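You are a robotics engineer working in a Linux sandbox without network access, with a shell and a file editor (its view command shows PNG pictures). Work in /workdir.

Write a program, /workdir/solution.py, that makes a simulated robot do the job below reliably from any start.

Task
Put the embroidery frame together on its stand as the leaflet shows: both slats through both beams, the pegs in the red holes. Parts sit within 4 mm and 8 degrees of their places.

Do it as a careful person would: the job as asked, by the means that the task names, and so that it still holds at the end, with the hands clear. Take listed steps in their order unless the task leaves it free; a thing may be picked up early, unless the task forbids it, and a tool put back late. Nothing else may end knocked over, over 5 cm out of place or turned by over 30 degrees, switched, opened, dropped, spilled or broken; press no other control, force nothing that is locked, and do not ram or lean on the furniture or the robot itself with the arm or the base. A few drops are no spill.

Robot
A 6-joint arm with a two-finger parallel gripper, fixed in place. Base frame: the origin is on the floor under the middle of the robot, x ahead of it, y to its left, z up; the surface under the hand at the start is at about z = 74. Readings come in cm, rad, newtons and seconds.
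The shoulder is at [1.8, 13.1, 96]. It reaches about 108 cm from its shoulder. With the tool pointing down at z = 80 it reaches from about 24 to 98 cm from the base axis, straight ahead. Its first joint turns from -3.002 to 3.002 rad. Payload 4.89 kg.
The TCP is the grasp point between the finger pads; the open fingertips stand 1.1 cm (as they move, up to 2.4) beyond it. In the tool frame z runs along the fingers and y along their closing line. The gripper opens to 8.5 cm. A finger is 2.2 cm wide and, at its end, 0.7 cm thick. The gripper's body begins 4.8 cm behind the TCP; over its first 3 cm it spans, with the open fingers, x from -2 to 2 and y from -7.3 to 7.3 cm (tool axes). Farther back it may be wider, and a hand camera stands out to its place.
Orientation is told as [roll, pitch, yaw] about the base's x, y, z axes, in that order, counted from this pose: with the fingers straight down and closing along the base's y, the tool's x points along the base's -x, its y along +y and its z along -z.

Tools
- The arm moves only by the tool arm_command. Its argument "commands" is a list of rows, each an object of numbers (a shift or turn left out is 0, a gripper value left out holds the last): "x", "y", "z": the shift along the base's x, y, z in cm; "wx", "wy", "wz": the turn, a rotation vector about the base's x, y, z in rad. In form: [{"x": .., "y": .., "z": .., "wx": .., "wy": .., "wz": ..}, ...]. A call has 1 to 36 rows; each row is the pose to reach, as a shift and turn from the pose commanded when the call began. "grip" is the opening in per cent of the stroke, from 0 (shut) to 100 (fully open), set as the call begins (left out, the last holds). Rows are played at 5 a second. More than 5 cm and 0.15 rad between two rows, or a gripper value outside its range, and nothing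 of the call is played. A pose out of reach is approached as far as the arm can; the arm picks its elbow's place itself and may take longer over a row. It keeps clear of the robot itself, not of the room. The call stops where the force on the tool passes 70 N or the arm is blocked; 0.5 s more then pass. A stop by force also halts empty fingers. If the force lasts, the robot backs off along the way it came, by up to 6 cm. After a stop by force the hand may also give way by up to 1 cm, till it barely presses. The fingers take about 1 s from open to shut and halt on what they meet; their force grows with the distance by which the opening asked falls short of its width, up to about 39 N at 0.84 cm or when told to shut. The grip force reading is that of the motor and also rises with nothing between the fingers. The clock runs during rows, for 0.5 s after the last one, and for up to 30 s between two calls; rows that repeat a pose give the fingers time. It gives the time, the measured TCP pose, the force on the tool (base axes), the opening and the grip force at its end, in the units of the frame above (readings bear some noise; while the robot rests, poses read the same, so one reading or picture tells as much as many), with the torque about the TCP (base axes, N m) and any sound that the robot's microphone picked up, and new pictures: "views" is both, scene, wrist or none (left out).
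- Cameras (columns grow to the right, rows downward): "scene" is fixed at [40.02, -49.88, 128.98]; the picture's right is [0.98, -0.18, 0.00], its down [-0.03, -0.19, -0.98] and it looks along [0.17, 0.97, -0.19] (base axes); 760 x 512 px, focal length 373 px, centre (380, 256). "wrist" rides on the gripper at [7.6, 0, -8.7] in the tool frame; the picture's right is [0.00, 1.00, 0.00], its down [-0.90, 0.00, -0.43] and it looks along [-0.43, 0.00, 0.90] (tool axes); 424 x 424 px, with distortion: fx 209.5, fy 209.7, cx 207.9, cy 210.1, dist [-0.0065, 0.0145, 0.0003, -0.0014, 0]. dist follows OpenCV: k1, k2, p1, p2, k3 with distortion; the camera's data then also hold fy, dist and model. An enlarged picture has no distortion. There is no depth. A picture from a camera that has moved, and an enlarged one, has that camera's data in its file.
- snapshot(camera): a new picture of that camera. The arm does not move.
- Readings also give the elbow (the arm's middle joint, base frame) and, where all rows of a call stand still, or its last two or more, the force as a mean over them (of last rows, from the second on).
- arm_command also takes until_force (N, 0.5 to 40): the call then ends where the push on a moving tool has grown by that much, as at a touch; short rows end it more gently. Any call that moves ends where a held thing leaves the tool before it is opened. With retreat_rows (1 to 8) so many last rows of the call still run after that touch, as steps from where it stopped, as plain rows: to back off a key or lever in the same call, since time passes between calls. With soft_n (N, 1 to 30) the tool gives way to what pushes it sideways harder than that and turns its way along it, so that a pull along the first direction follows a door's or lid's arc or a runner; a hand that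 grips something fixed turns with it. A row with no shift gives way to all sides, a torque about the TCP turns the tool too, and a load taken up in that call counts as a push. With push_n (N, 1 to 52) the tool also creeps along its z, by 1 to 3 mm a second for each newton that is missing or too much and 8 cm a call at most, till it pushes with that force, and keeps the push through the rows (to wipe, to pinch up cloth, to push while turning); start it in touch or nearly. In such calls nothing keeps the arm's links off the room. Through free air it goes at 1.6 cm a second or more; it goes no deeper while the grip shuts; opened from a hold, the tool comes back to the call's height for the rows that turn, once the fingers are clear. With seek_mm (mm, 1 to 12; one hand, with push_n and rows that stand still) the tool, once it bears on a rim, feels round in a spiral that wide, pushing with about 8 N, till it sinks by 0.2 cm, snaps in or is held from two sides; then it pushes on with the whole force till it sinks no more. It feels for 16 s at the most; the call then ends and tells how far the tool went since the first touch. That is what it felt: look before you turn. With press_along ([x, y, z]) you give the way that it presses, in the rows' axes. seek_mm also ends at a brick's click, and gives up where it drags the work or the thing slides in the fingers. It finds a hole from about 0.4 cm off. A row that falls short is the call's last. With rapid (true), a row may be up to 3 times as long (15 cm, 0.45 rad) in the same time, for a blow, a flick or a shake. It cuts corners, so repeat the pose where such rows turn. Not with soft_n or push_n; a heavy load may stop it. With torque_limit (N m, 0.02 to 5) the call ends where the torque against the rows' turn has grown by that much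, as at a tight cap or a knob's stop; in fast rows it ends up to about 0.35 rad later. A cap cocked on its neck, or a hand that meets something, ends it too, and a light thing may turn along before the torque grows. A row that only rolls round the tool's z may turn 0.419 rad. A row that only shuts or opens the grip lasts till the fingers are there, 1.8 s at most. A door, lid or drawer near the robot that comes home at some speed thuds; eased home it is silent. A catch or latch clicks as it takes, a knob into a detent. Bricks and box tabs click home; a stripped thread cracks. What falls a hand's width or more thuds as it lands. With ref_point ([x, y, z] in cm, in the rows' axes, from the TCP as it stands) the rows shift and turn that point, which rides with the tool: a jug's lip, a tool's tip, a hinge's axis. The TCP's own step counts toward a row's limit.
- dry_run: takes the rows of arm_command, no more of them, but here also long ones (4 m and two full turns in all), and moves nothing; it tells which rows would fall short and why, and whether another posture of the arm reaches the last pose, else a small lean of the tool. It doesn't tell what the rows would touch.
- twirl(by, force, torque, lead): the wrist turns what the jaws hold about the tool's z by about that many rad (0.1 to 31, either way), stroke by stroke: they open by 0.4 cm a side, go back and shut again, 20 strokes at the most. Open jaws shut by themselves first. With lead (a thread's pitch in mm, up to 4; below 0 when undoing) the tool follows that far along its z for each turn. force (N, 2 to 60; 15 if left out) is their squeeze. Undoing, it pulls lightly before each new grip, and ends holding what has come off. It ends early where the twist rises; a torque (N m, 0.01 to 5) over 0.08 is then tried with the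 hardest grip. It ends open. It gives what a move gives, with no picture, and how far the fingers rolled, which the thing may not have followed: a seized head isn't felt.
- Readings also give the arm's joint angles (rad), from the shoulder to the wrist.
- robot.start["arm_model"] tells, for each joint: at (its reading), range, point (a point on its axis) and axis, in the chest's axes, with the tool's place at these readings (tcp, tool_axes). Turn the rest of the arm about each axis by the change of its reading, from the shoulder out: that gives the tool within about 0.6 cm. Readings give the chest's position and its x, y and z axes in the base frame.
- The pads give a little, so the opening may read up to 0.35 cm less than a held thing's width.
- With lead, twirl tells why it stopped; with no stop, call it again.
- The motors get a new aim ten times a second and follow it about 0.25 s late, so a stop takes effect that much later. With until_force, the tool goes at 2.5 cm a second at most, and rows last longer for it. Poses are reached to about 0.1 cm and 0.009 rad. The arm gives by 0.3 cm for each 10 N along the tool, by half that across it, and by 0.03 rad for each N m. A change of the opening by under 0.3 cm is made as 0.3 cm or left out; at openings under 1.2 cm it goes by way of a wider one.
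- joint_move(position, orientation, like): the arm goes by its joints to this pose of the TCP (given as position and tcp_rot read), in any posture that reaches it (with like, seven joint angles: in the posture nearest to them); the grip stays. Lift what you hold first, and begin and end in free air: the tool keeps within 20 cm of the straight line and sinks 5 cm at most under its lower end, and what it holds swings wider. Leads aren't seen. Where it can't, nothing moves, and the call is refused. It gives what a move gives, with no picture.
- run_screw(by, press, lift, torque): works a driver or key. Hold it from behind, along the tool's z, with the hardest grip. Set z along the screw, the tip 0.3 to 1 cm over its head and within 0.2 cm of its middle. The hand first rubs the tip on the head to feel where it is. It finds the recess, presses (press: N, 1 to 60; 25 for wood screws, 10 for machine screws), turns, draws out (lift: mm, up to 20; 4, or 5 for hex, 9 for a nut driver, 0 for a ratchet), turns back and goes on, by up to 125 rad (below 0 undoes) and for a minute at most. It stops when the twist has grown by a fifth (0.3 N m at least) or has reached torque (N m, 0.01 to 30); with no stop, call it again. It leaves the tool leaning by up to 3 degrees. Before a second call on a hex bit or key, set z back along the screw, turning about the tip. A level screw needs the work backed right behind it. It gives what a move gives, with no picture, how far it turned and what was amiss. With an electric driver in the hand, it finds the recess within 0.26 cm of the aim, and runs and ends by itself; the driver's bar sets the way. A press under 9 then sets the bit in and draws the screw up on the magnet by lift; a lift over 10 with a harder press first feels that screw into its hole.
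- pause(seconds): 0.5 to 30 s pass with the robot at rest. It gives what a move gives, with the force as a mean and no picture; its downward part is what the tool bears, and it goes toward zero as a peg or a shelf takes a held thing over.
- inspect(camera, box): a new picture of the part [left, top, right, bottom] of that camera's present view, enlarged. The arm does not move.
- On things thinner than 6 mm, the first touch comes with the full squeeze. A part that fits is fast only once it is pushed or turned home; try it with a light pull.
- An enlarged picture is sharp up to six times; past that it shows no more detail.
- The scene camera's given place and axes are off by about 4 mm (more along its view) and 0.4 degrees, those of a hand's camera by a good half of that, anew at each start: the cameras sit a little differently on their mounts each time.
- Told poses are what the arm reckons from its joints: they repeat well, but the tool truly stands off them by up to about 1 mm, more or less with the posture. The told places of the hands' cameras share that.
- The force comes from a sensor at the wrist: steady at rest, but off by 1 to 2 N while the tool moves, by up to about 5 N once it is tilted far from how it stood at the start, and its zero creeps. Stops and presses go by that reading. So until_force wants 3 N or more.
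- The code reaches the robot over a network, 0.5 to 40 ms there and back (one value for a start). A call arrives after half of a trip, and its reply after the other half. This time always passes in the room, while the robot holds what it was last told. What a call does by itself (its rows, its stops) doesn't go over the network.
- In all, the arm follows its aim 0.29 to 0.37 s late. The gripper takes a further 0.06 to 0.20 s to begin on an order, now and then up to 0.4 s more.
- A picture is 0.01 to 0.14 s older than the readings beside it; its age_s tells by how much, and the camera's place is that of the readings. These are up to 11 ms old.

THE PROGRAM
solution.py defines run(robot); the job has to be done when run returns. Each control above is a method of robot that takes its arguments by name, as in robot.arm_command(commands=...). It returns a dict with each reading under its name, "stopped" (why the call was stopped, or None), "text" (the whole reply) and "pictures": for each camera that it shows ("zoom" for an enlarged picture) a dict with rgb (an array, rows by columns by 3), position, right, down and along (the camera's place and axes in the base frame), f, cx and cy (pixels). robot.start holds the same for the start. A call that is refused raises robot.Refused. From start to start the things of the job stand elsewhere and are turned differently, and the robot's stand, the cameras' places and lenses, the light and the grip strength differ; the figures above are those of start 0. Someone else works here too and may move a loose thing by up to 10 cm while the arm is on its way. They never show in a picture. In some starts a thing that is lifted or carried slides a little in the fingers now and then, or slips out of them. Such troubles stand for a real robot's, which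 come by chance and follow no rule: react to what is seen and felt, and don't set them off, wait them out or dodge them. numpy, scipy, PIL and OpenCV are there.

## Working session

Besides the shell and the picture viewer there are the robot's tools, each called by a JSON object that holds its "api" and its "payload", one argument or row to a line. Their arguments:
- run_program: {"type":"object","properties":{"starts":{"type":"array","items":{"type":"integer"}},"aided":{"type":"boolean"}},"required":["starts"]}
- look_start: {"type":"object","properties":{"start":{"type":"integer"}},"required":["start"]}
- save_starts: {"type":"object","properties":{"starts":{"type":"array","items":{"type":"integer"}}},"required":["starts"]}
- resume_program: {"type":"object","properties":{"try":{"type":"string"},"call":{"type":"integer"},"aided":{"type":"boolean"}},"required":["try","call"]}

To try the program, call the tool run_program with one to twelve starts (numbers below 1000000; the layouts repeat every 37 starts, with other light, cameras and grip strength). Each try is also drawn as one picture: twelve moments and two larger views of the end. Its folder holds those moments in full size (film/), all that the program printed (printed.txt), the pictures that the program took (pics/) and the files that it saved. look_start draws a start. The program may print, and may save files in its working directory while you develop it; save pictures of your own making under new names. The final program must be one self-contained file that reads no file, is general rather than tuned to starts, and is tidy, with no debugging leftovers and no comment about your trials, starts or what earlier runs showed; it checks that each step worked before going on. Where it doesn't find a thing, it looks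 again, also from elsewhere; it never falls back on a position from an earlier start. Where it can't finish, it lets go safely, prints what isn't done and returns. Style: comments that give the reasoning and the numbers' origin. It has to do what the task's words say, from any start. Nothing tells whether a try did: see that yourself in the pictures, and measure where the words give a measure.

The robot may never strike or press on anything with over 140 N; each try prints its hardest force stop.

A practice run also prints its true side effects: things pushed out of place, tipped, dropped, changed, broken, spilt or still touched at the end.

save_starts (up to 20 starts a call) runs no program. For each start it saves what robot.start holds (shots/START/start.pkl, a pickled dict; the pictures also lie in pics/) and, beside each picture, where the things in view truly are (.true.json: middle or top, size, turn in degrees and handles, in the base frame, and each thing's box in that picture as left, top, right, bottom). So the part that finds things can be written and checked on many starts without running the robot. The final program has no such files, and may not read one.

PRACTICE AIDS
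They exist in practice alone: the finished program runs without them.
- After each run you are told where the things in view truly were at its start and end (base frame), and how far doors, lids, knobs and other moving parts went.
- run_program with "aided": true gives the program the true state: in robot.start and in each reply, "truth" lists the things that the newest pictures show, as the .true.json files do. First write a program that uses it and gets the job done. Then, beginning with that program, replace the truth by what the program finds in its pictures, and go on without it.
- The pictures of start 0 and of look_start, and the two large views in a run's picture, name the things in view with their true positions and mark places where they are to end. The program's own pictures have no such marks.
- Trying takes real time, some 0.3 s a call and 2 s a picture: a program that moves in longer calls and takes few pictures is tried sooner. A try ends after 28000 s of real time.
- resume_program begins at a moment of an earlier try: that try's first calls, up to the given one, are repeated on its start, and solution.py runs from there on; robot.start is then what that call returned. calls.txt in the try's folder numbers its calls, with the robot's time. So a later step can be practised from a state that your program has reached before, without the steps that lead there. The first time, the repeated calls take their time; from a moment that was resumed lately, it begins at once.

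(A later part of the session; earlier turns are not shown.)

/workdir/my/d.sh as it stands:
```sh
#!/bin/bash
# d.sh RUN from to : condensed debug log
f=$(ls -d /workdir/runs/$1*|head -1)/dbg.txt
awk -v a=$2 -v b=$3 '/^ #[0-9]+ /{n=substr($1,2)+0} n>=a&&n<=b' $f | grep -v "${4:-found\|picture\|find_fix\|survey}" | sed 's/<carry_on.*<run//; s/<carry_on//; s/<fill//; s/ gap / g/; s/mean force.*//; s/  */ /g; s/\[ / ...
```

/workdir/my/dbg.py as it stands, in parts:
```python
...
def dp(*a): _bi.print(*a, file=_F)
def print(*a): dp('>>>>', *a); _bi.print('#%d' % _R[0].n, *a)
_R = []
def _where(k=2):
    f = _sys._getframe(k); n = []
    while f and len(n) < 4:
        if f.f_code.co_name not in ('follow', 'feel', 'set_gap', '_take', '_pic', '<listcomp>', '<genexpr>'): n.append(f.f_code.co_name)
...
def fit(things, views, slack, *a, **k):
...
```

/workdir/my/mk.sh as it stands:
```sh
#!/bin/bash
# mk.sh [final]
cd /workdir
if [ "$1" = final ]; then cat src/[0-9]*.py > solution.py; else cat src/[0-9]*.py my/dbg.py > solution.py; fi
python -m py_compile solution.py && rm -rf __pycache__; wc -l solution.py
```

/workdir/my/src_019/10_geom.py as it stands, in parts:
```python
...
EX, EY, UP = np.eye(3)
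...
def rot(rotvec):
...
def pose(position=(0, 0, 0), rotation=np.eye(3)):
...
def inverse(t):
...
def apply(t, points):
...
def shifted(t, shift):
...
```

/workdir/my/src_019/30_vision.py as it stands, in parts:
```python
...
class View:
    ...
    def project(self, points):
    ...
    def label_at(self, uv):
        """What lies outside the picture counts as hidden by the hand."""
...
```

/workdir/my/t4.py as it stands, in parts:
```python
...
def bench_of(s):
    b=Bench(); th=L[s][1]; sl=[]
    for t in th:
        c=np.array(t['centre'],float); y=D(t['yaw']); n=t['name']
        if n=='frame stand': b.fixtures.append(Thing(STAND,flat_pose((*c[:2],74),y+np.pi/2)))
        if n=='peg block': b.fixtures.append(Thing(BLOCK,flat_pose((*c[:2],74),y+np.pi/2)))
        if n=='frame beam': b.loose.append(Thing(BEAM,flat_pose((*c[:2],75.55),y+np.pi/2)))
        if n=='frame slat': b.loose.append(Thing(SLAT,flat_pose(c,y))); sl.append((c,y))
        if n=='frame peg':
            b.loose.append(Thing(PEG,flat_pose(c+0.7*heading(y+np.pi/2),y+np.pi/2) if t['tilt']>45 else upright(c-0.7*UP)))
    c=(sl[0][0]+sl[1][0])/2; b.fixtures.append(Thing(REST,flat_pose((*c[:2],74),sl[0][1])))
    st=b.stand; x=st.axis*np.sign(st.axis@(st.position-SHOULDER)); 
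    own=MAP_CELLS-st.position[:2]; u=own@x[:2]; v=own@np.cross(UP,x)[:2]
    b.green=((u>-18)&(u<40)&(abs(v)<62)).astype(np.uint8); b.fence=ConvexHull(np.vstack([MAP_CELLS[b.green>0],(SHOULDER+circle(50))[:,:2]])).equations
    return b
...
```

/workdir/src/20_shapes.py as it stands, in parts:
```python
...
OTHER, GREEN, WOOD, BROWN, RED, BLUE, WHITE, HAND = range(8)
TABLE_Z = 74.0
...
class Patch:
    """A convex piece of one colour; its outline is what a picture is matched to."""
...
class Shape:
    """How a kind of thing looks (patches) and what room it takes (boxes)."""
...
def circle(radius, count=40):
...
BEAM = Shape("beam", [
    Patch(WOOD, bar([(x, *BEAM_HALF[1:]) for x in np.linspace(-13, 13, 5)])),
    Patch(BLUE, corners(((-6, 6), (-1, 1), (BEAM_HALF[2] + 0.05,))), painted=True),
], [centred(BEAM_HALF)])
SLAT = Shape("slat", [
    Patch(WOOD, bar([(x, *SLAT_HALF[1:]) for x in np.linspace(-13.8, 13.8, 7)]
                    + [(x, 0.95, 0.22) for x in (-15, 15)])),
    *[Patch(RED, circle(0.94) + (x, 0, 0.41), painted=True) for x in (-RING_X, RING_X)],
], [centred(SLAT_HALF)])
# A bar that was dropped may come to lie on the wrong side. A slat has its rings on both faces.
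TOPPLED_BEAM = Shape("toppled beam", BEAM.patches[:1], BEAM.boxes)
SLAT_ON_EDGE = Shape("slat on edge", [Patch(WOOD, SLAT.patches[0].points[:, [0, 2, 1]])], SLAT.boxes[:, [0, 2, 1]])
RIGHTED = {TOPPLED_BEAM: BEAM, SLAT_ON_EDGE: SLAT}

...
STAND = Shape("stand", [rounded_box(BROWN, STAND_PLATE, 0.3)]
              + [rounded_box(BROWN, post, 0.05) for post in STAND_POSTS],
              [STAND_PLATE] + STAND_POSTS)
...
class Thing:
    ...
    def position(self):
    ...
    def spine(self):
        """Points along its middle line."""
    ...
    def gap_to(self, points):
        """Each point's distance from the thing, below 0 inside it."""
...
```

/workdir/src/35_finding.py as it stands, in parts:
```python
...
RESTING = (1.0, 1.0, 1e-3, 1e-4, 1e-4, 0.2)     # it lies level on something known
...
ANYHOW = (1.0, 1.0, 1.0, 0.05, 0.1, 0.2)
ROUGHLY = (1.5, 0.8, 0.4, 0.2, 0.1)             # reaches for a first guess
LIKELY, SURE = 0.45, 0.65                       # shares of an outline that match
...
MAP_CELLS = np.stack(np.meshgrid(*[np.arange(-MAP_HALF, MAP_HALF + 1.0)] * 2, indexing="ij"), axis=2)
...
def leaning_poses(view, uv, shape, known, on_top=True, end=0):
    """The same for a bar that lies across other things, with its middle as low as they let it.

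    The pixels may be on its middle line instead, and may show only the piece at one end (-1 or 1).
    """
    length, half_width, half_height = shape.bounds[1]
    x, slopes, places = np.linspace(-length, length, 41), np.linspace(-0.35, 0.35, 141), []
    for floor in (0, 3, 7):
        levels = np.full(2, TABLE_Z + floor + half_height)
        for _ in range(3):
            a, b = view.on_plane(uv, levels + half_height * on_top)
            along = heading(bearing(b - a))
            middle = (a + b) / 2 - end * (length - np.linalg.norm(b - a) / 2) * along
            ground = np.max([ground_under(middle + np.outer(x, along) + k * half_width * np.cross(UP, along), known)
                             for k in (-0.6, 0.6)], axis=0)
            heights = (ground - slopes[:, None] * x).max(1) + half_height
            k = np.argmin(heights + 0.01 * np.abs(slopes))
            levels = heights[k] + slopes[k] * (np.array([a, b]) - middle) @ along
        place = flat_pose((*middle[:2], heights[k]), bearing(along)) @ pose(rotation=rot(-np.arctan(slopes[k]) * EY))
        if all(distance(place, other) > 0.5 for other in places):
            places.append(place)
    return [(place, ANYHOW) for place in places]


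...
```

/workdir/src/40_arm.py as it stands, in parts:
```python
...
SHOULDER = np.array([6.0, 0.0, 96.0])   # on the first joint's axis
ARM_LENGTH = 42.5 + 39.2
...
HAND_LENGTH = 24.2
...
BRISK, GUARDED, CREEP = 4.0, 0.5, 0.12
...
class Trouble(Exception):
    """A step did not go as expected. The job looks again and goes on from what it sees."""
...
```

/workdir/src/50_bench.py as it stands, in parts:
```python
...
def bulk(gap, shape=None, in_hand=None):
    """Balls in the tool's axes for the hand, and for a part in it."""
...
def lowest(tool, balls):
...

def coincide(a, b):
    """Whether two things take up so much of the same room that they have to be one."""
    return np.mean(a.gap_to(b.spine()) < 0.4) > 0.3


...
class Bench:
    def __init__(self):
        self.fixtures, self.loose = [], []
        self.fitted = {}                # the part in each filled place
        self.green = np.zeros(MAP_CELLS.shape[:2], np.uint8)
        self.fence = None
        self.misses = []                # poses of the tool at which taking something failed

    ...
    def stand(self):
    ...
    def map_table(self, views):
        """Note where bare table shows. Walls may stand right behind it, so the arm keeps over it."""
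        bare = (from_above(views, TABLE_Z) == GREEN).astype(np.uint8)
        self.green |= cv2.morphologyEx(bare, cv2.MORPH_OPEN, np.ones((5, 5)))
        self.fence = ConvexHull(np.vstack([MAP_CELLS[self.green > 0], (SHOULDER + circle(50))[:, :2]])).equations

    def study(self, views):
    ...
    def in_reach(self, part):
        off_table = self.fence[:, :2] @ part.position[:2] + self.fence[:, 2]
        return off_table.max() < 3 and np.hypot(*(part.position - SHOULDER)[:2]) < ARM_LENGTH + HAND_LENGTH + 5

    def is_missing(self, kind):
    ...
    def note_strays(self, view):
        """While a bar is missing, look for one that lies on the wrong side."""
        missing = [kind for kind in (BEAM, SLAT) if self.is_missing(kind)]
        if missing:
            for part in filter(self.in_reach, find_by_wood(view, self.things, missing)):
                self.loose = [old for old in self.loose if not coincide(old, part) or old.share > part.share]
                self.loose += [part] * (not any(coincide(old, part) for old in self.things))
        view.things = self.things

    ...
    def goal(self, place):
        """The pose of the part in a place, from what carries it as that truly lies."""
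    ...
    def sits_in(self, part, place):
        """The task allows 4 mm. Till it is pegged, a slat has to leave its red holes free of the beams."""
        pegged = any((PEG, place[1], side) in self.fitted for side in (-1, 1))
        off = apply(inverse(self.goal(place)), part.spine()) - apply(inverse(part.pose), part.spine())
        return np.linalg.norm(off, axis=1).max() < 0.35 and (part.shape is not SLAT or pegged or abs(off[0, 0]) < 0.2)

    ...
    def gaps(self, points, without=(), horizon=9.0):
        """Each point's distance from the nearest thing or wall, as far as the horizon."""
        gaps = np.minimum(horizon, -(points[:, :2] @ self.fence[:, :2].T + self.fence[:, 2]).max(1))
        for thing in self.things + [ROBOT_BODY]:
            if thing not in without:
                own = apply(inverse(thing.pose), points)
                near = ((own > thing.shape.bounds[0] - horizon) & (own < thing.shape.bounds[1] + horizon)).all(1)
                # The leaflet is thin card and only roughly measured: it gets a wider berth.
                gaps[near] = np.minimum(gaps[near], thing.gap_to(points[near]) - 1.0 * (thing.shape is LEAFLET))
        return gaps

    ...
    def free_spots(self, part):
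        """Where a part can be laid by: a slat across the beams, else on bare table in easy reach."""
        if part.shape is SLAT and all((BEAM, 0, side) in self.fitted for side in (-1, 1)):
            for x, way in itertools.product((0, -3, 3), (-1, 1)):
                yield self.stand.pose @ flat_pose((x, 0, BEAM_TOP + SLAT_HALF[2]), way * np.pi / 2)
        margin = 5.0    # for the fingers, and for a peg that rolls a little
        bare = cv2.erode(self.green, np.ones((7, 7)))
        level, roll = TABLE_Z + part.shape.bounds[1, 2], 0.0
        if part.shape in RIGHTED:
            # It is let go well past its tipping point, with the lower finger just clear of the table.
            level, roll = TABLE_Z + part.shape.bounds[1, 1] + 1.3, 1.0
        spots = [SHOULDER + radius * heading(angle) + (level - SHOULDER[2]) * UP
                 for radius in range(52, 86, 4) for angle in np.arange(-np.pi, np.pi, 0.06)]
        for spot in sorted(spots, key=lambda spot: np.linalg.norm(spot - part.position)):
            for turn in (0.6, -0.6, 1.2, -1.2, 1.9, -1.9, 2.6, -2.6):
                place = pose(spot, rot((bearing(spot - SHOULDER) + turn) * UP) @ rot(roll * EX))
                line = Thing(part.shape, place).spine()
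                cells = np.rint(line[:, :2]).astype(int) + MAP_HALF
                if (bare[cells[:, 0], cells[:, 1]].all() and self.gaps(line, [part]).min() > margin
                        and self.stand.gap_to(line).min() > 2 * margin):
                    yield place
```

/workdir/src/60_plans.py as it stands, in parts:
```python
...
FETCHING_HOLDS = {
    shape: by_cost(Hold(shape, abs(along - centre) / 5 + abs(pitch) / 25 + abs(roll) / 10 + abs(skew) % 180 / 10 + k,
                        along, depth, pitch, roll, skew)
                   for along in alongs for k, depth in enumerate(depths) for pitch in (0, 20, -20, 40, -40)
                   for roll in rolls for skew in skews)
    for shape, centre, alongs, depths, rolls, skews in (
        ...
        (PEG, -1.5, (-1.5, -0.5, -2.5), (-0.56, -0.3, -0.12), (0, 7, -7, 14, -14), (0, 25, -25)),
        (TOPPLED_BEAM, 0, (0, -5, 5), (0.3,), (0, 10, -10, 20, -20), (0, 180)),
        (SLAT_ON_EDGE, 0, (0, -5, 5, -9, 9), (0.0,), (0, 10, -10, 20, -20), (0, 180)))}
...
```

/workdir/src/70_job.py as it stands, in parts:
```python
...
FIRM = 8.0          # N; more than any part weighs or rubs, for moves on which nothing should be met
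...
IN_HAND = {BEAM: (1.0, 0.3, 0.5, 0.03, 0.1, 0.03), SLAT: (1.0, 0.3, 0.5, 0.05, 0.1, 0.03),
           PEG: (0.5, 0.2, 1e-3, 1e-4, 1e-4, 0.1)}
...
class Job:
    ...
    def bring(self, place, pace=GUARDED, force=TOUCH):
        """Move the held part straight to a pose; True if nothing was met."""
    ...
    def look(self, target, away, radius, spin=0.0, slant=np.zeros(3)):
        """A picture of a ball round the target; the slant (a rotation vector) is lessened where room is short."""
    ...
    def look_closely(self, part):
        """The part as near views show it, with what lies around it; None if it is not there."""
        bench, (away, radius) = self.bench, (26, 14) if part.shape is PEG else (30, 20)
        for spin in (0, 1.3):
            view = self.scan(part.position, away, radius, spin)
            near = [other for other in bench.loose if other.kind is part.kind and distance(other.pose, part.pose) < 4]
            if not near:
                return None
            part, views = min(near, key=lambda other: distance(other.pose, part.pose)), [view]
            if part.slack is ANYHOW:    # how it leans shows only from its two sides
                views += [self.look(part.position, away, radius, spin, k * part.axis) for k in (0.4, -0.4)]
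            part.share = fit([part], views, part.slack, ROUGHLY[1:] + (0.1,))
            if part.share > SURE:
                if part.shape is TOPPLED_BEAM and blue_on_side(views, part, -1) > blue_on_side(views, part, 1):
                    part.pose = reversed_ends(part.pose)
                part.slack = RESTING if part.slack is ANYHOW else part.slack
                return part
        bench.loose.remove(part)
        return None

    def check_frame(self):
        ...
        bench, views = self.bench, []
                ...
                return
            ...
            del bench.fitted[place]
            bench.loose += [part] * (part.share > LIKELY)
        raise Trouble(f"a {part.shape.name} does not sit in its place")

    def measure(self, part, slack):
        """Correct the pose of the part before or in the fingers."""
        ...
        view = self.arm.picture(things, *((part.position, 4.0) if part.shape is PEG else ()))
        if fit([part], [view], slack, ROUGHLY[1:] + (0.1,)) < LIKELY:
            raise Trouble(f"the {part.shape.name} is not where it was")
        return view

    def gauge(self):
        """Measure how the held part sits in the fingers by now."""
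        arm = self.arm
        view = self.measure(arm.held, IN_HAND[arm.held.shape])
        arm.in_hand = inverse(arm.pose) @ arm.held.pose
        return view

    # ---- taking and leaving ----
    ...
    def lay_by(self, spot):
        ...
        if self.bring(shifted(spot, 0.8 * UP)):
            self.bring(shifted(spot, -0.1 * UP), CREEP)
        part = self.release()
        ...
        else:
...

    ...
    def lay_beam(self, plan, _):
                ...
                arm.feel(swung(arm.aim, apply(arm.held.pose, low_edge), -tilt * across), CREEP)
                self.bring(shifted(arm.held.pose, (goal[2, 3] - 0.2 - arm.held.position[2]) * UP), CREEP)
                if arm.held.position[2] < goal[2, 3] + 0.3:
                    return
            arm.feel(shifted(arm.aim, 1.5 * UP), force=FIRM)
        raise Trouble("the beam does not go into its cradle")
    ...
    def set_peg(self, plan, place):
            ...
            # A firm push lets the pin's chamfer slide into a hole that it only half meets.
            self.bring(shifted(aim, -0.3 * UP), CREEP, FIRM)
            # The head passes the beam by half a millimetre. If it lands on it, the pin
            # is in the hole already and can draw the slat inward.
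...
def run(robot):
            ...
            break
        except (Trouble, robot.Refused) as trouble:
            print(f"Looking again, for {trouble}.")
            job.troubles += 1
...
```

View /workdir/my/s.png

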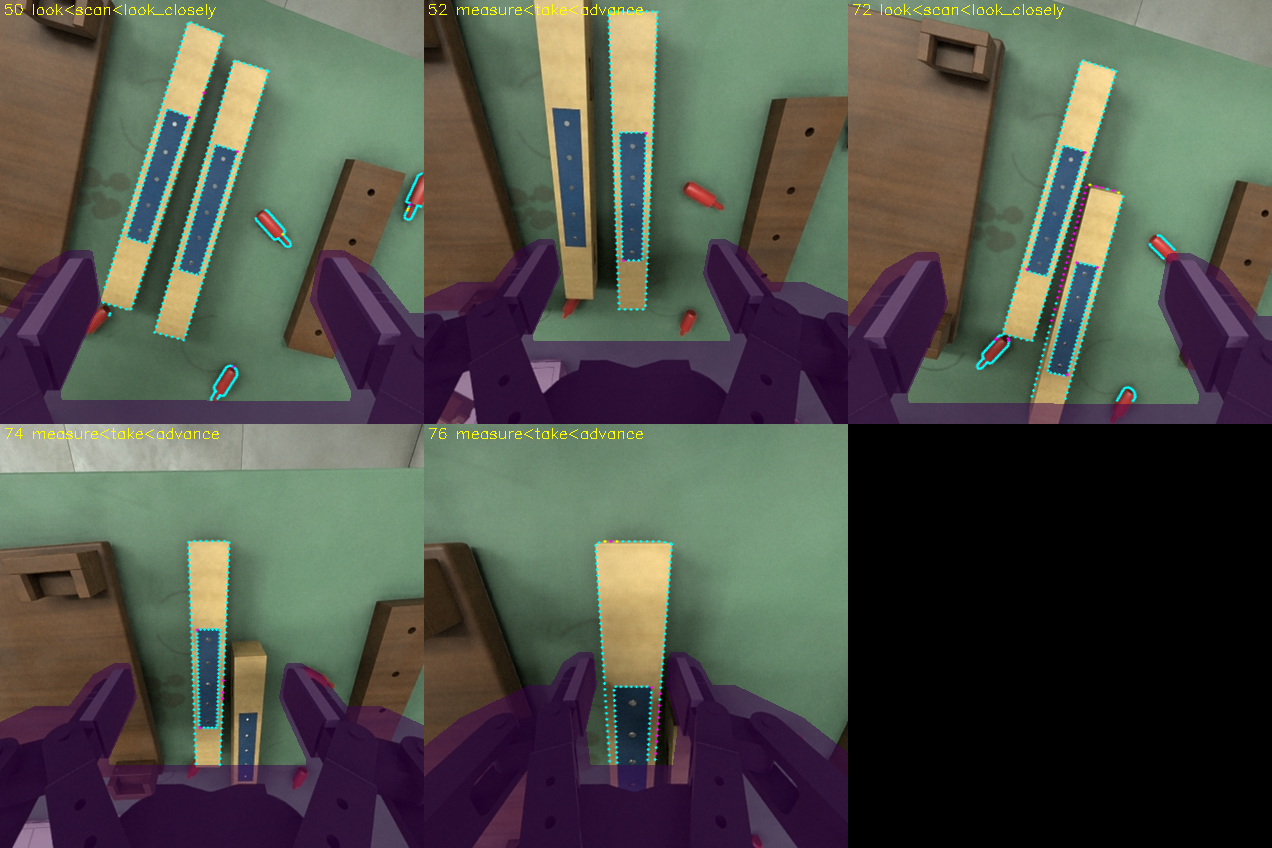

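```bash
cd /workdir; cat > my/ed.py <<'EOF'
def sub(path, old, new, count=1):
    import glob
    path = glob.glob('/workdir/src/%s*' % path)[0] if len(path) == 2 else path
    s = open(path).read()
    assert s.count(old) >= 1, (path, old[:70])
    open(path, 'w').write(s.replace(old, new, count))
def between(path, a, b, new):
    import glob
    path = glob.glob('/workdir/src/%s*' % path)[0]
    s = open(path).read(); i = s.index(a); j = s.index(b, i) if b else len(s)
    open(path, 'w').write(s[:i] + new + s[j:])
EOF
python - <<'EOF'
import sys; sys.path.insert(0,'my')
from ed import *
sub('20','''TOPPLED_BEAM = Shape("toppled beam", BEAM.patches[:1], BEAM.boxes)
SLAT_ON_EDGE = Shape("slat on edge", [Patch(WOOD, SLAT.patches[0].points[:, [0, 2, 1]])], SLAT.boxes[:, [0, 2, 1]])
''','''TOPPLED_BEAM, SLAT_ON_EDGE = (
    Shape(name, [Patch(WOOD, shape.patches[0].points[:, [0, 2, 1]])], shape.boxes[:, [0, 2, 1]])
    for name, shape in (("toppled beam", BEAM), ("slat on edge", SLAT)))
''')
sub('35','''    return [(place, ANYHOW) for place in places]''','''    return [(place, RESTING) for place in places if abs(place[2, 0]) < 0.003] + [(place, ANYHOW) for place in places]''')
sub('50','''        self.fence = None
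''','''        self.table = self.fence = None
''')
sub('50','''        self.fence = ConvexHull(np.vstack([MAP_CELLS[self.green > 0], (SHOULDER + circle(50))[:, :2]])).equations
''','''        self.table = ConvexHull(MAP_CELLS[self.green > 0])
        self.fence = ConvexHull(np.vstack([self.table.points[self.table.vertices], (SHOULDER + circle(50))[:, :2]]))
''')
sub('50','''        off_table = self.fence[:, :2] @ part.position[:2] + self.fence[:, 2]
        return off_table.max() < 3 and np.hypot(*(part.position - SHOULDER)[:2]) < ARM_LENGTH + HAND_LENGTH + 5
''','''        away = np.hypot(*(part.position - SHOULDER)[:2])
        return depth_in(self.table, part.spine()).max() > -3 and away < ARM_LENGTH + HAND_LENGTH + 5
''')
sub('50','''-(points[:, :2] @ self.fence[:, :2].T + self.fence[:, 2]).max(1))''','''depth_in(self.fence, points))''')
sub('50','''def coincide(a, b):''','''def depth_in(hull, points):
    """How far inside an outline on the table each point lies."""
    return -(points[:, :2] @ hull.equations[:, :2].T + hull.equations[:, 2]).max(1)


def coincide(a, b):''')
sub('50','''                self.loose += [part] * (not any(coincide(old, part) for old in self.things))
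''','''                if not any(coincide(old, part) for old in self.things):
                    self.loose.append(part)
''')
sub('50','''        level, roll = TABLE_Z + part.shape.bounds[1, 2], 0.0
        if part.shape in RIGHTED:
            # It is let go well past its tipping point, with the lower finger just clear of the table.
            level, roll = TABLE_Z + part.shape.bounds[1, 1] + 1.3, 1.0
''','''        # A bar that lies on the wrong side is set on its lower edge, well past its tipping point.
        _, half_width, half_height = part.shape.bounds[1]
        roll = np.arctan2(half_width, half_height) + 0.2 if part.shape in RIGHTED else 0.0
        level = TABLE_Z + half_width * np.sin(roll) + half_height * np.cos(roll)
''')
sub('50','''                if (bare[cells[:, 0], cells[:, 1]].all() and self.gaps(line, [part]).min() > margin
                        and self.stand.gap_to(line).min() > 2 * margin):''','''                if (bare[cells[:, 0], cells[:, 1]].all() and self.gaps(line, [part]).min() > margin
                        and min(self.stand.gap_to(line).min(), depth_in(self.table, line).min()) > 2 * margin):''')
sub('50','abs(off[0, 0]) < 0.2)','abs(off[0, 0]) < 0.27)')
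sub('60','(TOPPLED_BEAM, 0, (0, -5, 5), (0.3,),','(TOPPLED_BEAM, 0, (0, -5, 5), (0.55,),')
sub('70','''            if part.slack is ANYHOW:    # how it leans shows only from its two sides
                views += [self.look(part.position, away, radius, spin, k * part.axis) for k in (0.4, -0.4)]''','''            if part.slack is ANYHOW or part.shape is TOPPLED_BEAM:
                # How it leans, and where its strip is, shows only from its two sides.
                views += [self.look(part.position, away, radius, spin, k * part.axis) for k in (0.65, -0.65)]''')
sub('70','''            bench.loose += [part] * (part.share > LIKELY)
''','''            if part.share > LIKELY:
                bench.loose.append(part)
''')
sub('70','''        if fit([part], [view], slack, ROUGHLY[1:] + (0.1,)) < LIKELY:
            raise''','''        if all(fit([part], [view], freedom, ROUGHLY[1:] + (0.1,)) < LIKELY for freedom in (slack, ANYHOW)):
            raise''')
sub('70','''        """Measure how the held part sits in the fingers by now."""
        arm = self.arm
        view = self.measure(arm.held, IN_HAND[arm.held.shape])
        arm.in_hand = inverse(arm.pose) @ arm.held.pose
        return view
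''','''        """Measure how the held part sits in the fingers by now, and see that the stand is still below."""
        arm = self.arm
        view = self.measure(arm.held, IN_HAND[arm.held.shape])
        arm.in_hand = inverse(arm.pose) @ arm.held.pose
        labels = view.label_at(view.project(apply(self.bench.stand.pose, STAND.filling)))
        if (labels == GREEN).sum() > 0.15 * (labels != HAND).sum() + 100:
            raise Trouble("the stand is not where it was")
''')
sub('70','''                self.bring(shifted(arm.held.pose, (goal[2, 3] - 0.2 - arm.held.position[2]) * UP), CREEP)
                if arm.held.position[2] < goal[2, 3] + 0.3:
                    return
''','''                if self.bring(shifted(arm.held.pose, (goal[2, 3] - 0.7 - arm.held.position[2]) * UP), CREEP):
                    break       # there is nothing under it
                if arm.held.position[2] < goal[2, 3] + 0.3:
                    return
''')
sub('70','''            self.bring(shifted(aim, -0.3 * UP), CREEP, FIRM)
''','''            if self.bring(shifted(aim, -0.8 * UP), CREEP, FIRM):
                break       # there is nothing under it
''')
sub('70','''            self.bring(shifted(spot, -0.1 * UP), CREEP)''','''            self.bring(shifted(spot, -0.3 * UP), CREEP)''')
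sub('70','''        except (Trouble, robot.Refused) as trouble:
            print(f"Looking''','''        except Exception as trouble:    # a refused call or an unreadable picture as well
            print(f"Looking''')
sub('70','''    except (Trouble, robot.Refused) as trouble:
        print(f"The hand''','''    except Exception as trouble:
        print(f"The hand''')
sub('my/dbg.py','''def print(*a): dp('>>>>', *a); _bi.print('#%d' % _R[0].n, *a)''','''def print(*a):
    dp('>>>>', *a); _bi.print('#%d' % _R[0].n, *a)
    e = _sys.exc_info()[1]
    if e is not None and not isinstance(e, Trouble):
        import traceback; _bi.print(traceback.format_exc()[-700:])''')
sub('my/t4.py','b.fence=ConvexHull(np.vstack([MAP_CELLS[b.green>0],(SHOULDER+circle(50))[:,:2]])).equations','b.table=ConvexHull(MAP_CELLS[b.green>0]); b.fence=ConvexHull(np.vstack([MAP_CELLS[b.green>0],(SHOULDER+circle(50))[:,:2]]))')
EOF
grep -n "\] \* (" src/*; cd my; python - <<'EOF'
from dev import *
for sh in RIGHTED:
    _,w,h=sh.bounds[1]; roll=np.arctan2(w,h)+0.2; level=TABLE_Z+w*np.sin(roll)+h*np.cos(roll)
    spot=pose((60,0,level),rot(roll*EX))
    print(sh.name,np.degrees(roll),[round(lowest(spot@H.tool,bulk(H.span+1))-74,2) for H in FETCHING_HOLDS[sh][:24]])
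EOF
cd ..; my/mk.sh; head -60 runs/020_start2/calls.txt | tail -6
```

```text
src/30_vision.py:96:    normals = sides[:, ::-1] * (1, -1) / (np.linalg.norm(sides, axis=1)[:, None] + 1e-9)
src/30_vision.py:133:        normal = (sides[:, ::-1] * (1, -1) / lengths[:, None])[side]
src/30_vision.py:169:    tangent = normal[:, ::-1] * (1, -1)
src/35_finding.py:125:            levels = heights[k] + slopes[k] * (np.array([a, b]) - middle) @ along
src/60_plans.py:74:    return [part.pose] + [reversed_ends(part.pose)] * (part.shape not in RIGHTED)
src/70_job.py:153:        things = self.bench.things + [part] * (part is self.arm.held)
toppled beam 57.39834684835205 [np.float64(0.16), np.float64(0.16), np.float64(0.15), np.float64(0.15), np.float64(0.15), np.float64(0.15), np.float64(-0.62), np.float64(-0.62), np.float64(0.54), np.float64(0.54), np.float64(0.16), np.float64(0.16), np.float64(0.16), np.float64(0.16), np.float64(-0.26), np.float64(-0.26), np.float64(-0.26), np.float64(-0.26), np.float64(-0.88), np.float64(-0.88), np.float64(0.54), np.float64(0.54), np.float64(-0.88), np.float64(-0.88)]
slat on edge 28.561884871668838 [np.float64(0.58), np.float64(0.58), np.float64(0.58), np.float64(0.58), np.float64(0.58), np.float64(0.58), np.float64(0.35), np.float64(0.35), np.float64(0.84), np.float64(0.84), np.float64(0.58), np.float64(0.58), np.float64(0.58), np.float64(0.58), np.float64(0.58), np.float64(0.58), np.float64(0.58), np.float64(0.58), np.float64(0.35), np.float64(0.35), np.float64(0.84), np.float64(0.84), np.float64(0.35), np.float64(0.35)]
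1880 solution.py
55 130.7 s arm_command
56 135.0 s arm_command
57 139.4 s arm_command
58 139.5 s inspect
59 141.5 s arm_command
60 141.6 s inspect
```

{"api": "run_program", "payload": {
  "starts": [2,15,19,21,23,24,25,26,30,31,32,33]
}}

```text
start 2: the program ran to its end; ended at 357 s after 136 calls; force stops 0; side effects: none; picture: runs/021_start2/film.png
truly, at the start (base frame, cm): frame stand middle [58.0, 59.1, 76.6], turned -39.0 degrees; frame beam middle [44.6, 69.5, 75.6], turned -45.0 degrees; frame beam middle [37.7, 69.3, 75.6], turned -46.0 degrees; frame slat middle [75.6, 26.2, 76.3], turned -29.0 degrees; frame slat middle [79.5, 33.2, 76.3], turned -29.0 degrees; frame peg middle [25.6, 66.6, 74.7], turned 100.0 degrees; frame peg middle [29.4, 92.4, 74.7], turned -174.0 degrees; frame peg middle [23.4, 85.5, 74.7], turned 20.0 degrees; frame peg middle [32.8, 72.5, 74.7], turned 41.0 degrees
truly, at the end (base frame, cm): frame stand middle [58.0, 59.1, 76.6], turned -39.0 degrees; frame beam middle [44.6, 69.5, 75.6], turned -45.0 degrees; frame beam middle [43.4, 74.5, 75.6], turned -46.0 degrees; frame slat middle [75.6, 26.2, 76.3], turned -29.0 degrees; frame slat middle [79.5, 33.2, 76.3], turned -29.0 degrees; frame peg middle [25.6, 66.6, 74.7], turned 100.0 degrees; frame peg middle [29.4, 92.4, 74.7], turned -174.0 degrees; frame peg middle [23.4, 85.5, 74.7], turned 20.0 degrees; frame peg middle [32.8, 72.5, 74.7], turned 41.0 degrees; peg block middle [31.5, 83.9, 75.0], turned -45.0 degrees
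#32 Looking again, for the beam is not where it was.
#54 Looking again, for no beam is to be had.
#76 Looking again, for no beam is to be had.
#96 Looking again, for no beam is to be had.
#116 Looking again, for no beam is to be had.
#136 Looking again, for no beam is to be had.
#136 Not done; still to be fitted: beam, beam, slat, slat, peg, peg, peg, peg.

start 15: the program ran to its end; ended at 539 s after 218 calls; force stops 0; side effects: none; picture: runs/021_start15/film.png
truly, at the start (base frame, cm): frame stand middle [48.6, 48.1, 76.6], turned -53.0 degrees; frame beam middle [34.2, 59.2, 75.6], turned -50.0 degrees; frame beam middle [29.9, 71.2, 75.6], turned 132.0 degrees; frame slat middle [76.0, 26.8, 76.3], turned -25.0 degrees; frame slat middle [79.5, 34.0, 76.3], turned -25.0 degrees; frame peg middle [13.0, 70.7, 74.7], turned -166.0 degrees; frame peg middle [56.8, 74.5, 74.7], turned 23.0 degrees; frame peg middle [24.0, 92.1, 74.7], turned -84.0 degrees; frame peg middle [18.6, 75.8, 74.7], turned 49.0 degrees; slat rest middle [77.8, 30.4, 74.9], turned -25.0 degrees
truly, at the end (base frame, cm): frame stand middle [48.6, 48.1, 76.6], turned -53.0 degrees; frame beam middle [53.6, 41.3, 79.6], turned -53.0 degrees; frame beam middle [43.3, 54.8, 79.6], turned -53.0 degrees; frame slat middle [42.1, 43.2, 79.5], turned 127.0 degrees; frame slat middle [54.8, 52.9, 79.5], turned 127.0 degrees; frame peg middle [51.1, 57.9, 80.6], turned -114.0 degrees; frame peg middle [58.5, 48.0, 80.6], turned 37.0 degrees; frame peg middle [45.8, 38.3, 80.6], turned 38.0 degrees; frame peg middle [38.3, 48.1, 80.6], turned -18.0 degrees; peg block middle [27.5, 78.0, 75.0], turned -45.0 degrees
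#218 The frame is put together.

start 19: the program ran to its end; ended at 611 s after 246 calls; force stops 0; side effects: none; picture: runs/021_start19/film.png
truly, at the start (base frame, cm): frame stand middle [60.6, 50.3, 76.6], turned -46.0 degrees; frame beam middle [45.0, 63.2, 75.6], turned -55.0 degrees; frame beam middle [36.1, 64.8, 75.6], turned -45.0 degrees; frame slat middle [74.0, 16.5, 76.3], turned -39.0 degrees; frame slat middle [79.1, 22.8, 76.3], turned -39.0 degrees; frame peg middle [19.8, 80.9, 74.7], turned 98.0 degrees; frame peg middle [14.9, 73.2, 74.7], turned 120.0 degrees; frame peg middle [20.8, 57.2, 74.7], turned -137.0 degrees
truly, at the end (base frame, cm): frame stand middle [60.6, 50.3, 76.6], turned -46.0 degrees; frame beam middle [54.7, 56.3, 79.6], turned -46.0 degrees; frame beam middle [66.5, 44.2, 79.6], turned 133.0 degrees; frame slat middle [66.4, 55.9, 79.5], turned -46.0 degrees; frame slat middle [54.8, 44.8, 79.5], turned 134.0 degrees; frame peg middle [62.1, 60.3, 80.6], turned -161.0 degrees; frame peg middle [50.5, 49.2, 80.6], turned -137.0 degrees; frame peg middle [70.7, 51.5, 80.6], turned 53.0 degrees; frame peg middle [59.1, 40.4, 80.6], turned 43.0 degrees; frame leaflet middle [84.2, 70.7, 87.3], turned -45.0 degrees; slat rest middle [76.5, 19.7, 74.9], turned -39.0 degrees
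#246 The frame is put together.

start 21: the program ran to its end; ended at 884 s after 370 calls; force stops 0; side effects: none; picture: runs/021_start21/film.png
truly, at the start (base frame, cm): frame stand middle [48.6, 49.4, 76.6], turned -39.0 degrees; frame beam middle [30.9, 60.9, 75.6], turned -51.0 degrees; frame beam middle [30.4, 69.4, 75.6], turned -45.0 degrees; frame slat middle [71.0, 24.2, 76.3], turned -65.0 degrees; frame slat middle [78.3, 27.5, 76.3], turned -65.0 degrees; frame peg middle [16.5, 81.0, 74.7], turned -121.0 degrees; frame peg middle [33.3, 79.8, 74.7], turned -42.0 degrees; frame peg middle [29.2, 85.7, 76.7], turned 104.0 degrees; frame peg middle [28.6, 73.1, 74.7], turned -43.0 degrees
truly, at the end (base frame, cm): frame stand middle [48.7, 49.4, 76.6], turned -39.0 degrees; frame beam middle [55.2, 44.0, 79.6], turned -39.0 degrees; frame beam middle [42.1, 54.6, 79.6], turned 141.0 degrees; frame slat middle [43.5, 43.2, 79.5], turned 141.0 degrees; frame slat middle [53.7, 55.5, 79.5], turned -39.0 degrees; frame peg middle [38.6, 47.0, 80.6], turned -114.0 degrees; frame peg middle [58.5, 51.6, 80.6], turned 42.0 degrees; frame peg middle [29.2, 85.7, 76.7], turned 104.0 degrees; frame peg middle [48.3, 39.2, 80.6], turned 51.0 degrees; peg block middle [24.4, 76.8, 75.0], turned -45.0 degrees; thread spool middle [54.9, 107.3, 76.8], turned -45.0 degrees; thread spool middle [47.6, 116.9, 76.8], turned -57.0 degrees; thread spool middle [39.4, 124.3, 76.8], turned -50.0 degrees
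#240 Looking again, for the peg has moved.
#262 Looking again, for the peg is not where it was.
#290 Looking again, for the peg has moved.
#314 Looking again, for the peg has moved.
#342 Looking again, for the peg is not where it was.
#368 Looking again, for the peg is not where it was.
#370 Not done; still to be fitted: peg.

start 23: the program ran to its end; ended at 681 s after 258 calls; force stops 0; side effects: none; picture: runs/021_start23/film.png
truly, at the start (base frame, cm): frame stand middle [53.6, 47.3, 76.6], turned -46.0 degrees; frame beam middle [33.8, 92.1, 75.6], turned -48.0 degrees; frame beam middle [18.3, 63.9, 75.6], turned 45.0 degrees; frame slat middle [74.1, 17.5, 76.3], turned -31.0 degrees; frame slat middle [78.2, 24.4, 76.3], turned -31.0 degrees; frame peg middle [37.9, 69.9, 74.7], turned -168.0 degrees; frame peg middle [48.7, 70.4, 74.7], turned 1.0 degrees; frame peg middle [37.4, 60.7, 74.7], turned -140.0 degrees
truly, at the end (base frame, cm): frame stand middle [53.6, 47.3, 76.6], turned -46.0 degrees; frame beam middle [47.7, 53.3, 79.6], turned 134.0 degrees; frame beam middle [59.6, 41.3, 79.6], turned -46.0 degrees; frame slat middle [59.4, 53.0, 79.5], turned -45.0 degrees; frame slat middle [47.9, 41.8, 79.5], turned 135.0 degrees; frame peg middle [43.6, 46.2, 80.6], turned -130.0 degrees; frame peg middle [63.7, 48.6, 80.6], turned 49.0 degrees; frame peg middle [55.0, 57.4, 80.6], turned -126.0 degrees; frame peg middle [52.2, 37.4, 80.6], turned 44.0 degrees; frame leaflet middle [84.4, 72.6, 87.3], turned -41.0 degrees; slat rest middle [76.2, 21.0, 74.9], turned -31.0 degrees
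#258 The frame is put together.

start 24: the program ran to its end; ended at 635 s after 244 calls; force stops 0; side effects: none; picture: runs/021_start24/film.png
truly, at the start (base frame, cm): frame stand middle [55.8, 52.7, 76.6], turned -45.0 degrees; frame beam middle [47.9, 69.8, 75.6], turned -39.0 degrees; frame beam middle [39.9, 70.9, 75.6], turned -45.0 degrees; frame slat middle [77.9, 26.4, 76.3], turned -39.0 degrees; frame slat middle [83.0, 32.6, 76.3], turned -39.0 degrees; frame peg middle [42.5, 84.8, 74.7], turned -120.0 degrees; frame peg middle [37.0, 56.9, 74.7], turned 63.0 degrees; frame peg middle [24.4, 63.0, 74.7], turned -128.0 degrees; frame peg middle [37.3, 75.1, 74.7], turned 129.0 degrees
truly, at the end (base frame, cm): frame stand middle [55.8, 52.7, 76.6], turned -45.0 degrees; frame beam middle [49.7, 58.6, 79.6], turned -45.0 degrees; frame beam middle [61.7, 46.7, 79.6], turned 135.0 degrees; frame slat middle [61.4, 58.3, 79.5], turned 135.0 degrees; frame slat middle [50.1, 46.9, 79.5], turned 135.0 degrees; frame peg middle [65.8, 53.9, 80.6], turned 59.0 degrees; frame peg middle [45.7, 51.3, 80.6], turned -143.0 degrees; frame peg middle [54.4, 42.5, 80.6], turned 45.0 degrees; frame peg middle [57.1, 62.7, 80.6], turned -157.0 degrees; slat rest middle [80.5, 29.5, 74.9], turned -39.0 degrees; frame leaflet middle [74.2, 81.4, 87.3], turned -45.0 degrees
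#244 The frame is put together.

start 25: the program ran to its end; ended at 864 s after 350 calls; force stops 0; side effects: none; picture: runs/021_start25/film.png
truly, at the start (base frame, cm): frame stand middle [53.1, 46.8, 76.6], turned -46.0 degrees; frame beam middle [40.0, 59.8, 75.6], turned -45.0 degrees; frame beam middle [31.2, 66.9, 75.6], turned -46.0 degrees; frame slat middle [74.0, 20.7, 76.3], turned -61.0 degrees; frame slat middle [81.0, 24.5, 76.3], turned -61.0 degrees; frame peg middle [19.8, 64.8, 74.7], turned 2.0 degrees; frame peg middle [51.7, 70.9, 74.7], turned -113.0 degrees; frame peg middle [35.3, 61.9, 74.7], turned -75.0 degrees; frame peg middle [43.9, 58.3, 74.7], turned 138.0 degrees
truly, at the end (base frame, cm): frame stand middle [53.1, 46.8, 76.6], turned -46.0 degrees; frame beam middle [47.3, 52.8, 79.6], turned -46.0 degrees; frame beam middle [59.1, 40.7, 79.6], turned -47.0 degrees; frame slat middle [59.0, 52.3, 79.5], turned -46.0 degrees; frame slat middle [47.4, 41.2, 79.5], turned 134.0 degrees; frame peg middle [63.3, 47.8, 80.6], turned 44.0 degrees; frame peg middle [51.7, 36.8, 80.6], turned 30.0 degrees; frame peg middle [43.0, 45.6, 80.6], turned -134.0 degrees; frame peg middle [54.7, 56.7, 80.6], turned -115.0 degrees; frame leaflet middle [84.6, 63.5, 87.3], turned -43.0 degrees; slat rest middle [77.5, 22.6, 74.9], turned -61.0 degrees
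#56 Looking again, for a beam does not sit in its place.
#117 Looking again, for the beam does not go into its cradle.
#350 The frame is put together.

start 26: the program ran to its end; ended at 794 s after 308 calls; force stops 0; side effects: none; picture: runs/021_start26/film.png
truly, at the start (base frame, cm): frame stand middle [61.9, 39.6, 76.6], turned -40.0 degrees; frame beam middle [56.0, 60.1, 75.6], turned -37.0 degrees; frame beam middle [42.9, 58.2, 75.6], turned -46.0 degrees; frame slat middle [84.4, 19.6, 76.3], turned -63.0 degrees; frame slat middle [91.5, 23.2, 76.3], turned -63.0 degrees; frame peg middle [38.8, 62.7, 74.7], turned -156.0 degrees; frame peg middle [46.3, 70.8, 74.7], turned 156.0 degrees; frame peg middle [26.1, 52.9, 74.7], turned -107.0 degrees; frame peg middle [48.0, 86.4, 74.7], turned 141.0 degrees
truly, at the end (base frame, cm): frame stand middle [62.0, 39.5, 76.6], turned -41.0 degrees; frame beam middle [68.5, 34.0, 79.6], turned 140.0 degrees; frame beam middle [55.6, 45.0, 79.6], turned 139.0 degrees; frame slat middle [56.8, 33.4, 79.5], turned -40.0 degrees; frame slat middle [67.3, 45.6, 79.5], turned -40.0 degrees; frame peg middle [52.1, 37.5, 80.6], turned -180.0 degrees; frame peg middle [62.6, 49.6, 80.6], turned -117.0 degrees; frame peg middle [61.5, 29.5, 80.6], turned 45.0 degrees; frame peg middle [72.0, 41.6, 80.6], turned -165.0 degrees; slat rest middle [88.0, 21.4, 74.9], turned -63.0 degrees; frame leaflet middle [89.6, 63.9, 87.3], turned -46.0 degrees
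#54 Looking again, for the beam slipped out of the fingers.
#189 Looking again, for the peg is not where it was.
#308 The frame is put together.

start 30: the program ran to its end; ended at 878 s after 355 calls; force stops 0; side effects: none; picture: runs/021_start30/film.png
truly, at the start (base frame, cm): frame stand middle [50.1, 46.6, 76.6], turned -39.0 degrees; frame beam middle [35.6, 58.3, 75.6], turned -43.0 degrees; frame beam middle [33.4, 64.0, 75.6], turned -43.0 degrees; frame slat middle [77.6, 22.0, 76.3], turned -48.0 degrees; frame slat middle [83.6, 27.3, 76.3], turned -48.0 degrees; frame peg middle [8.1, 69.6, 74.7], turned -95.0 degrees; frame peg middle [48.3, 81.8, 74.7], turned -155.0 degrees; frame peg middle [17.5, 64.6, 74.7], turned -77.0 degrees; frame peg middle [20.0, 57.7, 74.7], turned 127.0 degrees
truly, at the end (base frame, cm): frame stand middle [50.0, 46.6, 76.6], turned -39.0 degrees; frame beam middle [43.4, 52.0, 79.6], turned -39.0 degrees; frame beam middle [56.6, 41.3, 79.6], turned 140.0 degrees; frame slat middle [45.0, 40.5, 79.5], turned 141.0 degrees; frame slat middle [55.1, 52.9, 79.5], turned -39.0 degrees; frame peg middle [59.9, 49.0, 80.6], turned 31.0 degrees; frame peg middle [50.3, 56.7, 80.6], turned 160.0 degrees; frame peg middle [49.8, 36.6, 80.6], turned 54.0 degrees; frame peg middle [40.2, 44.4, 80.6], turned -37.0 degrees; peg block middle [28.0, 73.3, 75.0], turned -45.0 degrees; frame leaflet middle [75.7, 69.0, 87.3], turned -55.0 degrees
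#175 Looking again, for the peg slipped out of the fingers.
#211 Looking again, for the peg slipped out of the fingers.
#256 Looking again, for the peg slipped out of the fingers.
#311 Looking again, for the peg is not where it was.
#355 The frame is put together.

start 31: the program ran to its end; ended at 572 s after 230 calls; force stops 0; side effects: none; picture: runs/021_start31/film.png
truly, at the start (base frame, cm): frame stand middle [58.3, 36.6, 76.6], turned -47.0 degrees; frame beam middle [50.7, 55.3, 75.6], turned 127.0 degrees; frame beam middle [40.7, 60.3, 75.6], turned -39.0 degrees; frame slat middle [77.9, 13.2, 76.3], turned -51.0 degrees; frame slat middle [84.2, 18.2, 76.3], turned -51.0 degrees; frame peg middle [31.9, 72.4, 74.7], turned -111.0 degrees; frame peg middle [71.2, 54.2, 74.7], turned -142.0 degrees; frame peg middle [34.7, 82.2, 74.7], turned -112.0 degrees; frame peg middle [22.0, 59.7, 74.7], turned 95.0 degrees; peg block middle [35.1, 66.2, 75.0], turned -45.0 degrees
truly, at the end (base frame, cm): frame stand middle [58.3, 36.6, 76.6], turned -47.0 degrees; frame beam middle [52.5, 42.7, 79.6], turned 133.0 degrees; frame beam middle [64.2, 30.4, 79.6], turned 133.0 degrees; frame slat middle [52.5, 31.1, 79.5], turned 133.0 degrees; frame slat middle [64.2, 42.0, 79.5], turned -47.0 degrees; frame peg middle [56.8, 26.5, 80.6], turned 40.0 degrees; frame peg middle [48.3, 35.6, 80.6], turned -136.0 degrees; frame peg middle [60.0, 46.5, 80.6], turned -109.0 degrees; frame peg middle [68.4, 37.5, 80.6], turned 42.0 degrees; peg block middle [35.1, 66.2, 75.0], turned -45.0 degrees
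#30 Looking again, for the fingers met something above the beam.
#230 The frame is put together.

start 32: the program ran to its end; ended at 588 s after 237 calls; force stops 0; side effects: none; picture: runs/021_start32/film.png
truly, at the start (base frame, cm): frame stand middle [54.6, 54.2, 76.6], turned -47.0 degrees; frame beam middle [40.4, 65.3, 75.6], turned -49.0 degrees; frame beam middle [36.6, 72.5, 75.6], turned -45.0 degrees; frame slat middle [74.3, 27.5, 76.3], turned -67.0 degrees; frame slat middle [81.7, 30.6, 76.3], turned -67.0 degrees; frame peg middle [26.0, 70.6, 74.7], turned -27.0 degrees; frame peg middle [19.8, 85.3, 74.7], turned -62.0 degrees; frame peg middle [47.0, 88.7, 74.7], turned 96.0 degrees; frame peg middle [22.3, 62.5, 74.7], turned -153.0 degrees; peg block middle [28.0, 80.3, 75.0], turned -45.0 degrees
truly, at the end (base frame, cm): frame stand middle [54.6, 54.1, 76.6], turned -47.0 degrees; frame beam middle [60.3, 47.9, 79.6], turned -47.0 degrees; frame beam middle [48.7, 60.2, 79.6], turned -46.0 degrees; frame slat middle [48.6, 48.6, 79.5], turned -47.0 degrees; frame slat middle [60.3, 59.6, 79.5], turned 133.0 degrees; frame peg middle [56.1, 64.1, 80.6], turned -147.0 degrees; frame peg middle [44.4, 53.1, 80.6], turned -139.0 degrees; frame peg middle [64.5, 55.0, 80.6], turned 34.0 degrees; frame peg middle [52.9, 44.1, 80.6], turned 43.0 degrees; frame leaflet middle [82.8, 68.2, 87.3], turned -52.0 degrees; slat rest middle [78.0, 29.1, 74.9], turned -67.0 degrees
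#237 The frame is put together.

start 33: the program ran to its end; ended at 861 s after 357 calls; force stops 0; side effects: none; picture: runs/021_start33/film.png
truly, at the start (base frame, cm): frame stand middle [63.3, 47.6, 76.6], turned -40.0 degrees; frame beam middle [55.1, 64.7, 75.6], turned 128.0 degrees; frame beam middle [39.3, 64.5, 75.6], turned -56.0 degrees; frame slat middle [85.6, 23.2, 76.3], turned -50.0 degrees; frame slat middle [91.8, 28.4, 76.3], turned -50.0 degrees; frame peg middle [20.8, 75.7, 74.7], turned -90.0 degrees; frame peg middle [18.6, 66.2, 74.7], turned -26.0 degrees; frame peg middle [31.7, 81.0, 74.7], turned 108.0 degrees; frame peg middle [38.7, 59.3, 74.7], turned -129.0 degrees
truly, at the end (base frame, cm): frame stand middle [63.3, 47.5, 76.6], turned -41.0 degrees; frame beam middle [57.0, 53.1, 79.6], turned -41.0 degrees; frame beam middle [69.9, 42.1, 79.6], turned -41.0 degrees; frame slat middle [68.6, 53.6, 79.5], turned -40.0 degrees; frame slat middle [58.3, 41.4, 79.5], turned 140.0 degrees; frame peg middle [63.0, 37.5, 80.6], turned 49.0 degrees; frame peg middle [73.3, 49.6, 80.6], turned 61.0 degrees; frame peg middle [64.0, 57.6, 80.6], turned -120.0 degrees; frame peg middle [53.6, 45.5, 80.6], turned -47.0 degrees; slat rest middle [88.7, 25.8, 74.9], turned -50.0 degrees; frame leaflet middle [84.3, 76.0, 87.3], turned -51.0 degrees
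#53 Looking again, for the fingers met something above the beam.
#163 Looking again, for the peg slipped out of the fingers.
#186 Looking again, for the peg slipped out of the fingers.
#251 Looking again, for the peg slipped out of the fingers.
#276 Looking again, for the peg slipped out of the fingers.
#357 The frame is put together.
```

```bash
cd /workdir; my/d.sh 021_start21 225 264 "picture\|find_fix\|travel<survey\|review\|check_frame" 180; cd my; python v.py 021_start21 4 232-240 256-262 286-290
```

```text
 #225 t593 bring<set_peg<advance r2 [56.94, 52.74, 84.94] g1.34 F[0.8, -1.3, -1.6] 
 #226 t598 bring<set_peg<advance r26 [56.97, 52.81, 82.91] g1.34 F[1.3, -1.3, -0.8] row 23: TOUCH
 #227 t599 release<advance r2 [56.97, 52.8, 82.92] g2.37 F[1.0, -1.8, -1.5] 
 #228 t602 rise<travel<look r8 [56.95, 52.77, 86.03] g2.37 F[1.3, -1.7, -2.3] 
 #233 t617 travel<look<scan r21 [28.44, 83.25, 89.59] g8.51 F[0.1, -1.0, -0.3] 
 found peg [29.32 85.1 74.7 ] y-96.04 t[0 0] q0.71 | loose p
 fit look_closely peg q0.42 [29.39 85.77 74.7 ] y-93.72 t[0. 0] moved [0.4 0.13 0 ] [0 0 -11.69]
 #235 t621 travel<look<scan r16 [25.95, 84.4, 89.46] g8.51 F[0.7, -0.8, -0.3] 
 found peg [29.46 84.25 74.7 ] y-85.41 t[0 0] q0.77 | loose p
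 fit look_closely peg q0.82 [29.46 84.25 74.7 ] y-85.28 t[0 0] moved [0. 0 0] [0 0 0.13]
== take peg at [29.46 84.25 74.7 ] y-85.28 t[0 0] cost 0.6 along -2.5 fingers [0. 0 -1.] g3.0 goal [18.75 83.03 74.7 ] y46.89 t[0. 0]
 #237 t627 travel<take<fetch r13 [29.33, 86.71, 85.54] g8.51 F[-0.4, -0.5, 0.1] 
 fit measure peg q0.61 [29.43 85.02 74.7 ] y-73.11 t[0 0] moved [-0.77 0.03 0 ] [0 0 12.17]
 #239 t632 take<fetch<advance r20 [28.76, 87.34, 76.53] g3.04 F[0.0, -0.9, -0.2] 
 fit measure peg q0.34 [29.1 86.02 74.7 ] y-76.87 t[0 0] moved [-1.05 -0.03 0 ] [0. 0 -3.76]
 fit measure peg q0.49 [29.46 84.98 77.05] y-68.29 t[4.06 -1.94] moved [1.09 0.12 2.35] [-1.63 -4.2 8.5 ]
>>>> Looking again, for the peg has moved.
 #241 t633 let_go r2 [28.76, 87.34, 76.54] g3.04 F[0.2, -0.5, 0.0] 
 #242 t637 rise<let_go r19 [28.73, 87.39, 85.55] g3.04 F[0.9, -0.6, -0.8] 
 found peg [29.33 85.79 74.7 ] y-83.84 t[0. 0] q0.83 | loose pp
 found peg [29.51 85.54 74.7 ] y-116.59 t[0. 0] q0.92 | loose p
 found peg [28.53 87.17 74.7 ] y-65.52 t[0 0] q0.89 | loose pp
 found | loose pp
 found | loose pp
 #257 t667 travel<look<scan r21 [28.75, 82.63, 89.62] g8.48 F[-0.5, -1.2, -0.2] 
 found peg [29.33 85.18 74.7 ] y-94.03 t[0 0] q0.74 | loose p
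 fit look_closely peg q0.73 [29.33 85.18 74.7 ] y-94.01 t[0 0] moved [0 0 0.] [0 0 0.01]
== take peg at [29.33 85.18 74.7 ] y-94.01 t[0 0] cost 0.6 along -1.5 fingers [0. 0 -1.] g3.0 goal [18.75 83.03 74.7 ] y46.89 t[0. 0]
 #259 t670 travel<take<fetch r4 [29.43, 86.62, 85.55] g8.48 F[0.5, -0.4, 0.0] 
 fit measure peg q0.61 [29.39 85.01 74.7 ] y-80.92 t[0 0] moved [0.17 0.07 0 ] [0. 0 13.1]
 #261 t674 take<fetch<advance r19 [29.17, 86.5, 76.54] g2.94 F[-0.4, -0.1, 0.4] 
 fit measure peg q0.37 [29.18 86.19 74.7 ] y-82.97 t[0 0] moved [-1.19 -0.02 0 ] [0. 0 -2.05]
 fit measure peg q0.43 [29.38 84.93 76.81] y-75.95 t[-6.46 -1. ] moved [1.27 0.05 2.11] [-1.4 6.39 7.07]
>>>> Looking again, for the peg is not where it was.
 #263 t676 let_go r2 [29.17, 86.5, 76.57] g2.94 F[-0.1, -0.1, 0.6] 
 #264 t680 rise<let_go r19 [29.14, 86.48, 85.54] g3.01 F[-0.2, 0.2, -0.4] 
```

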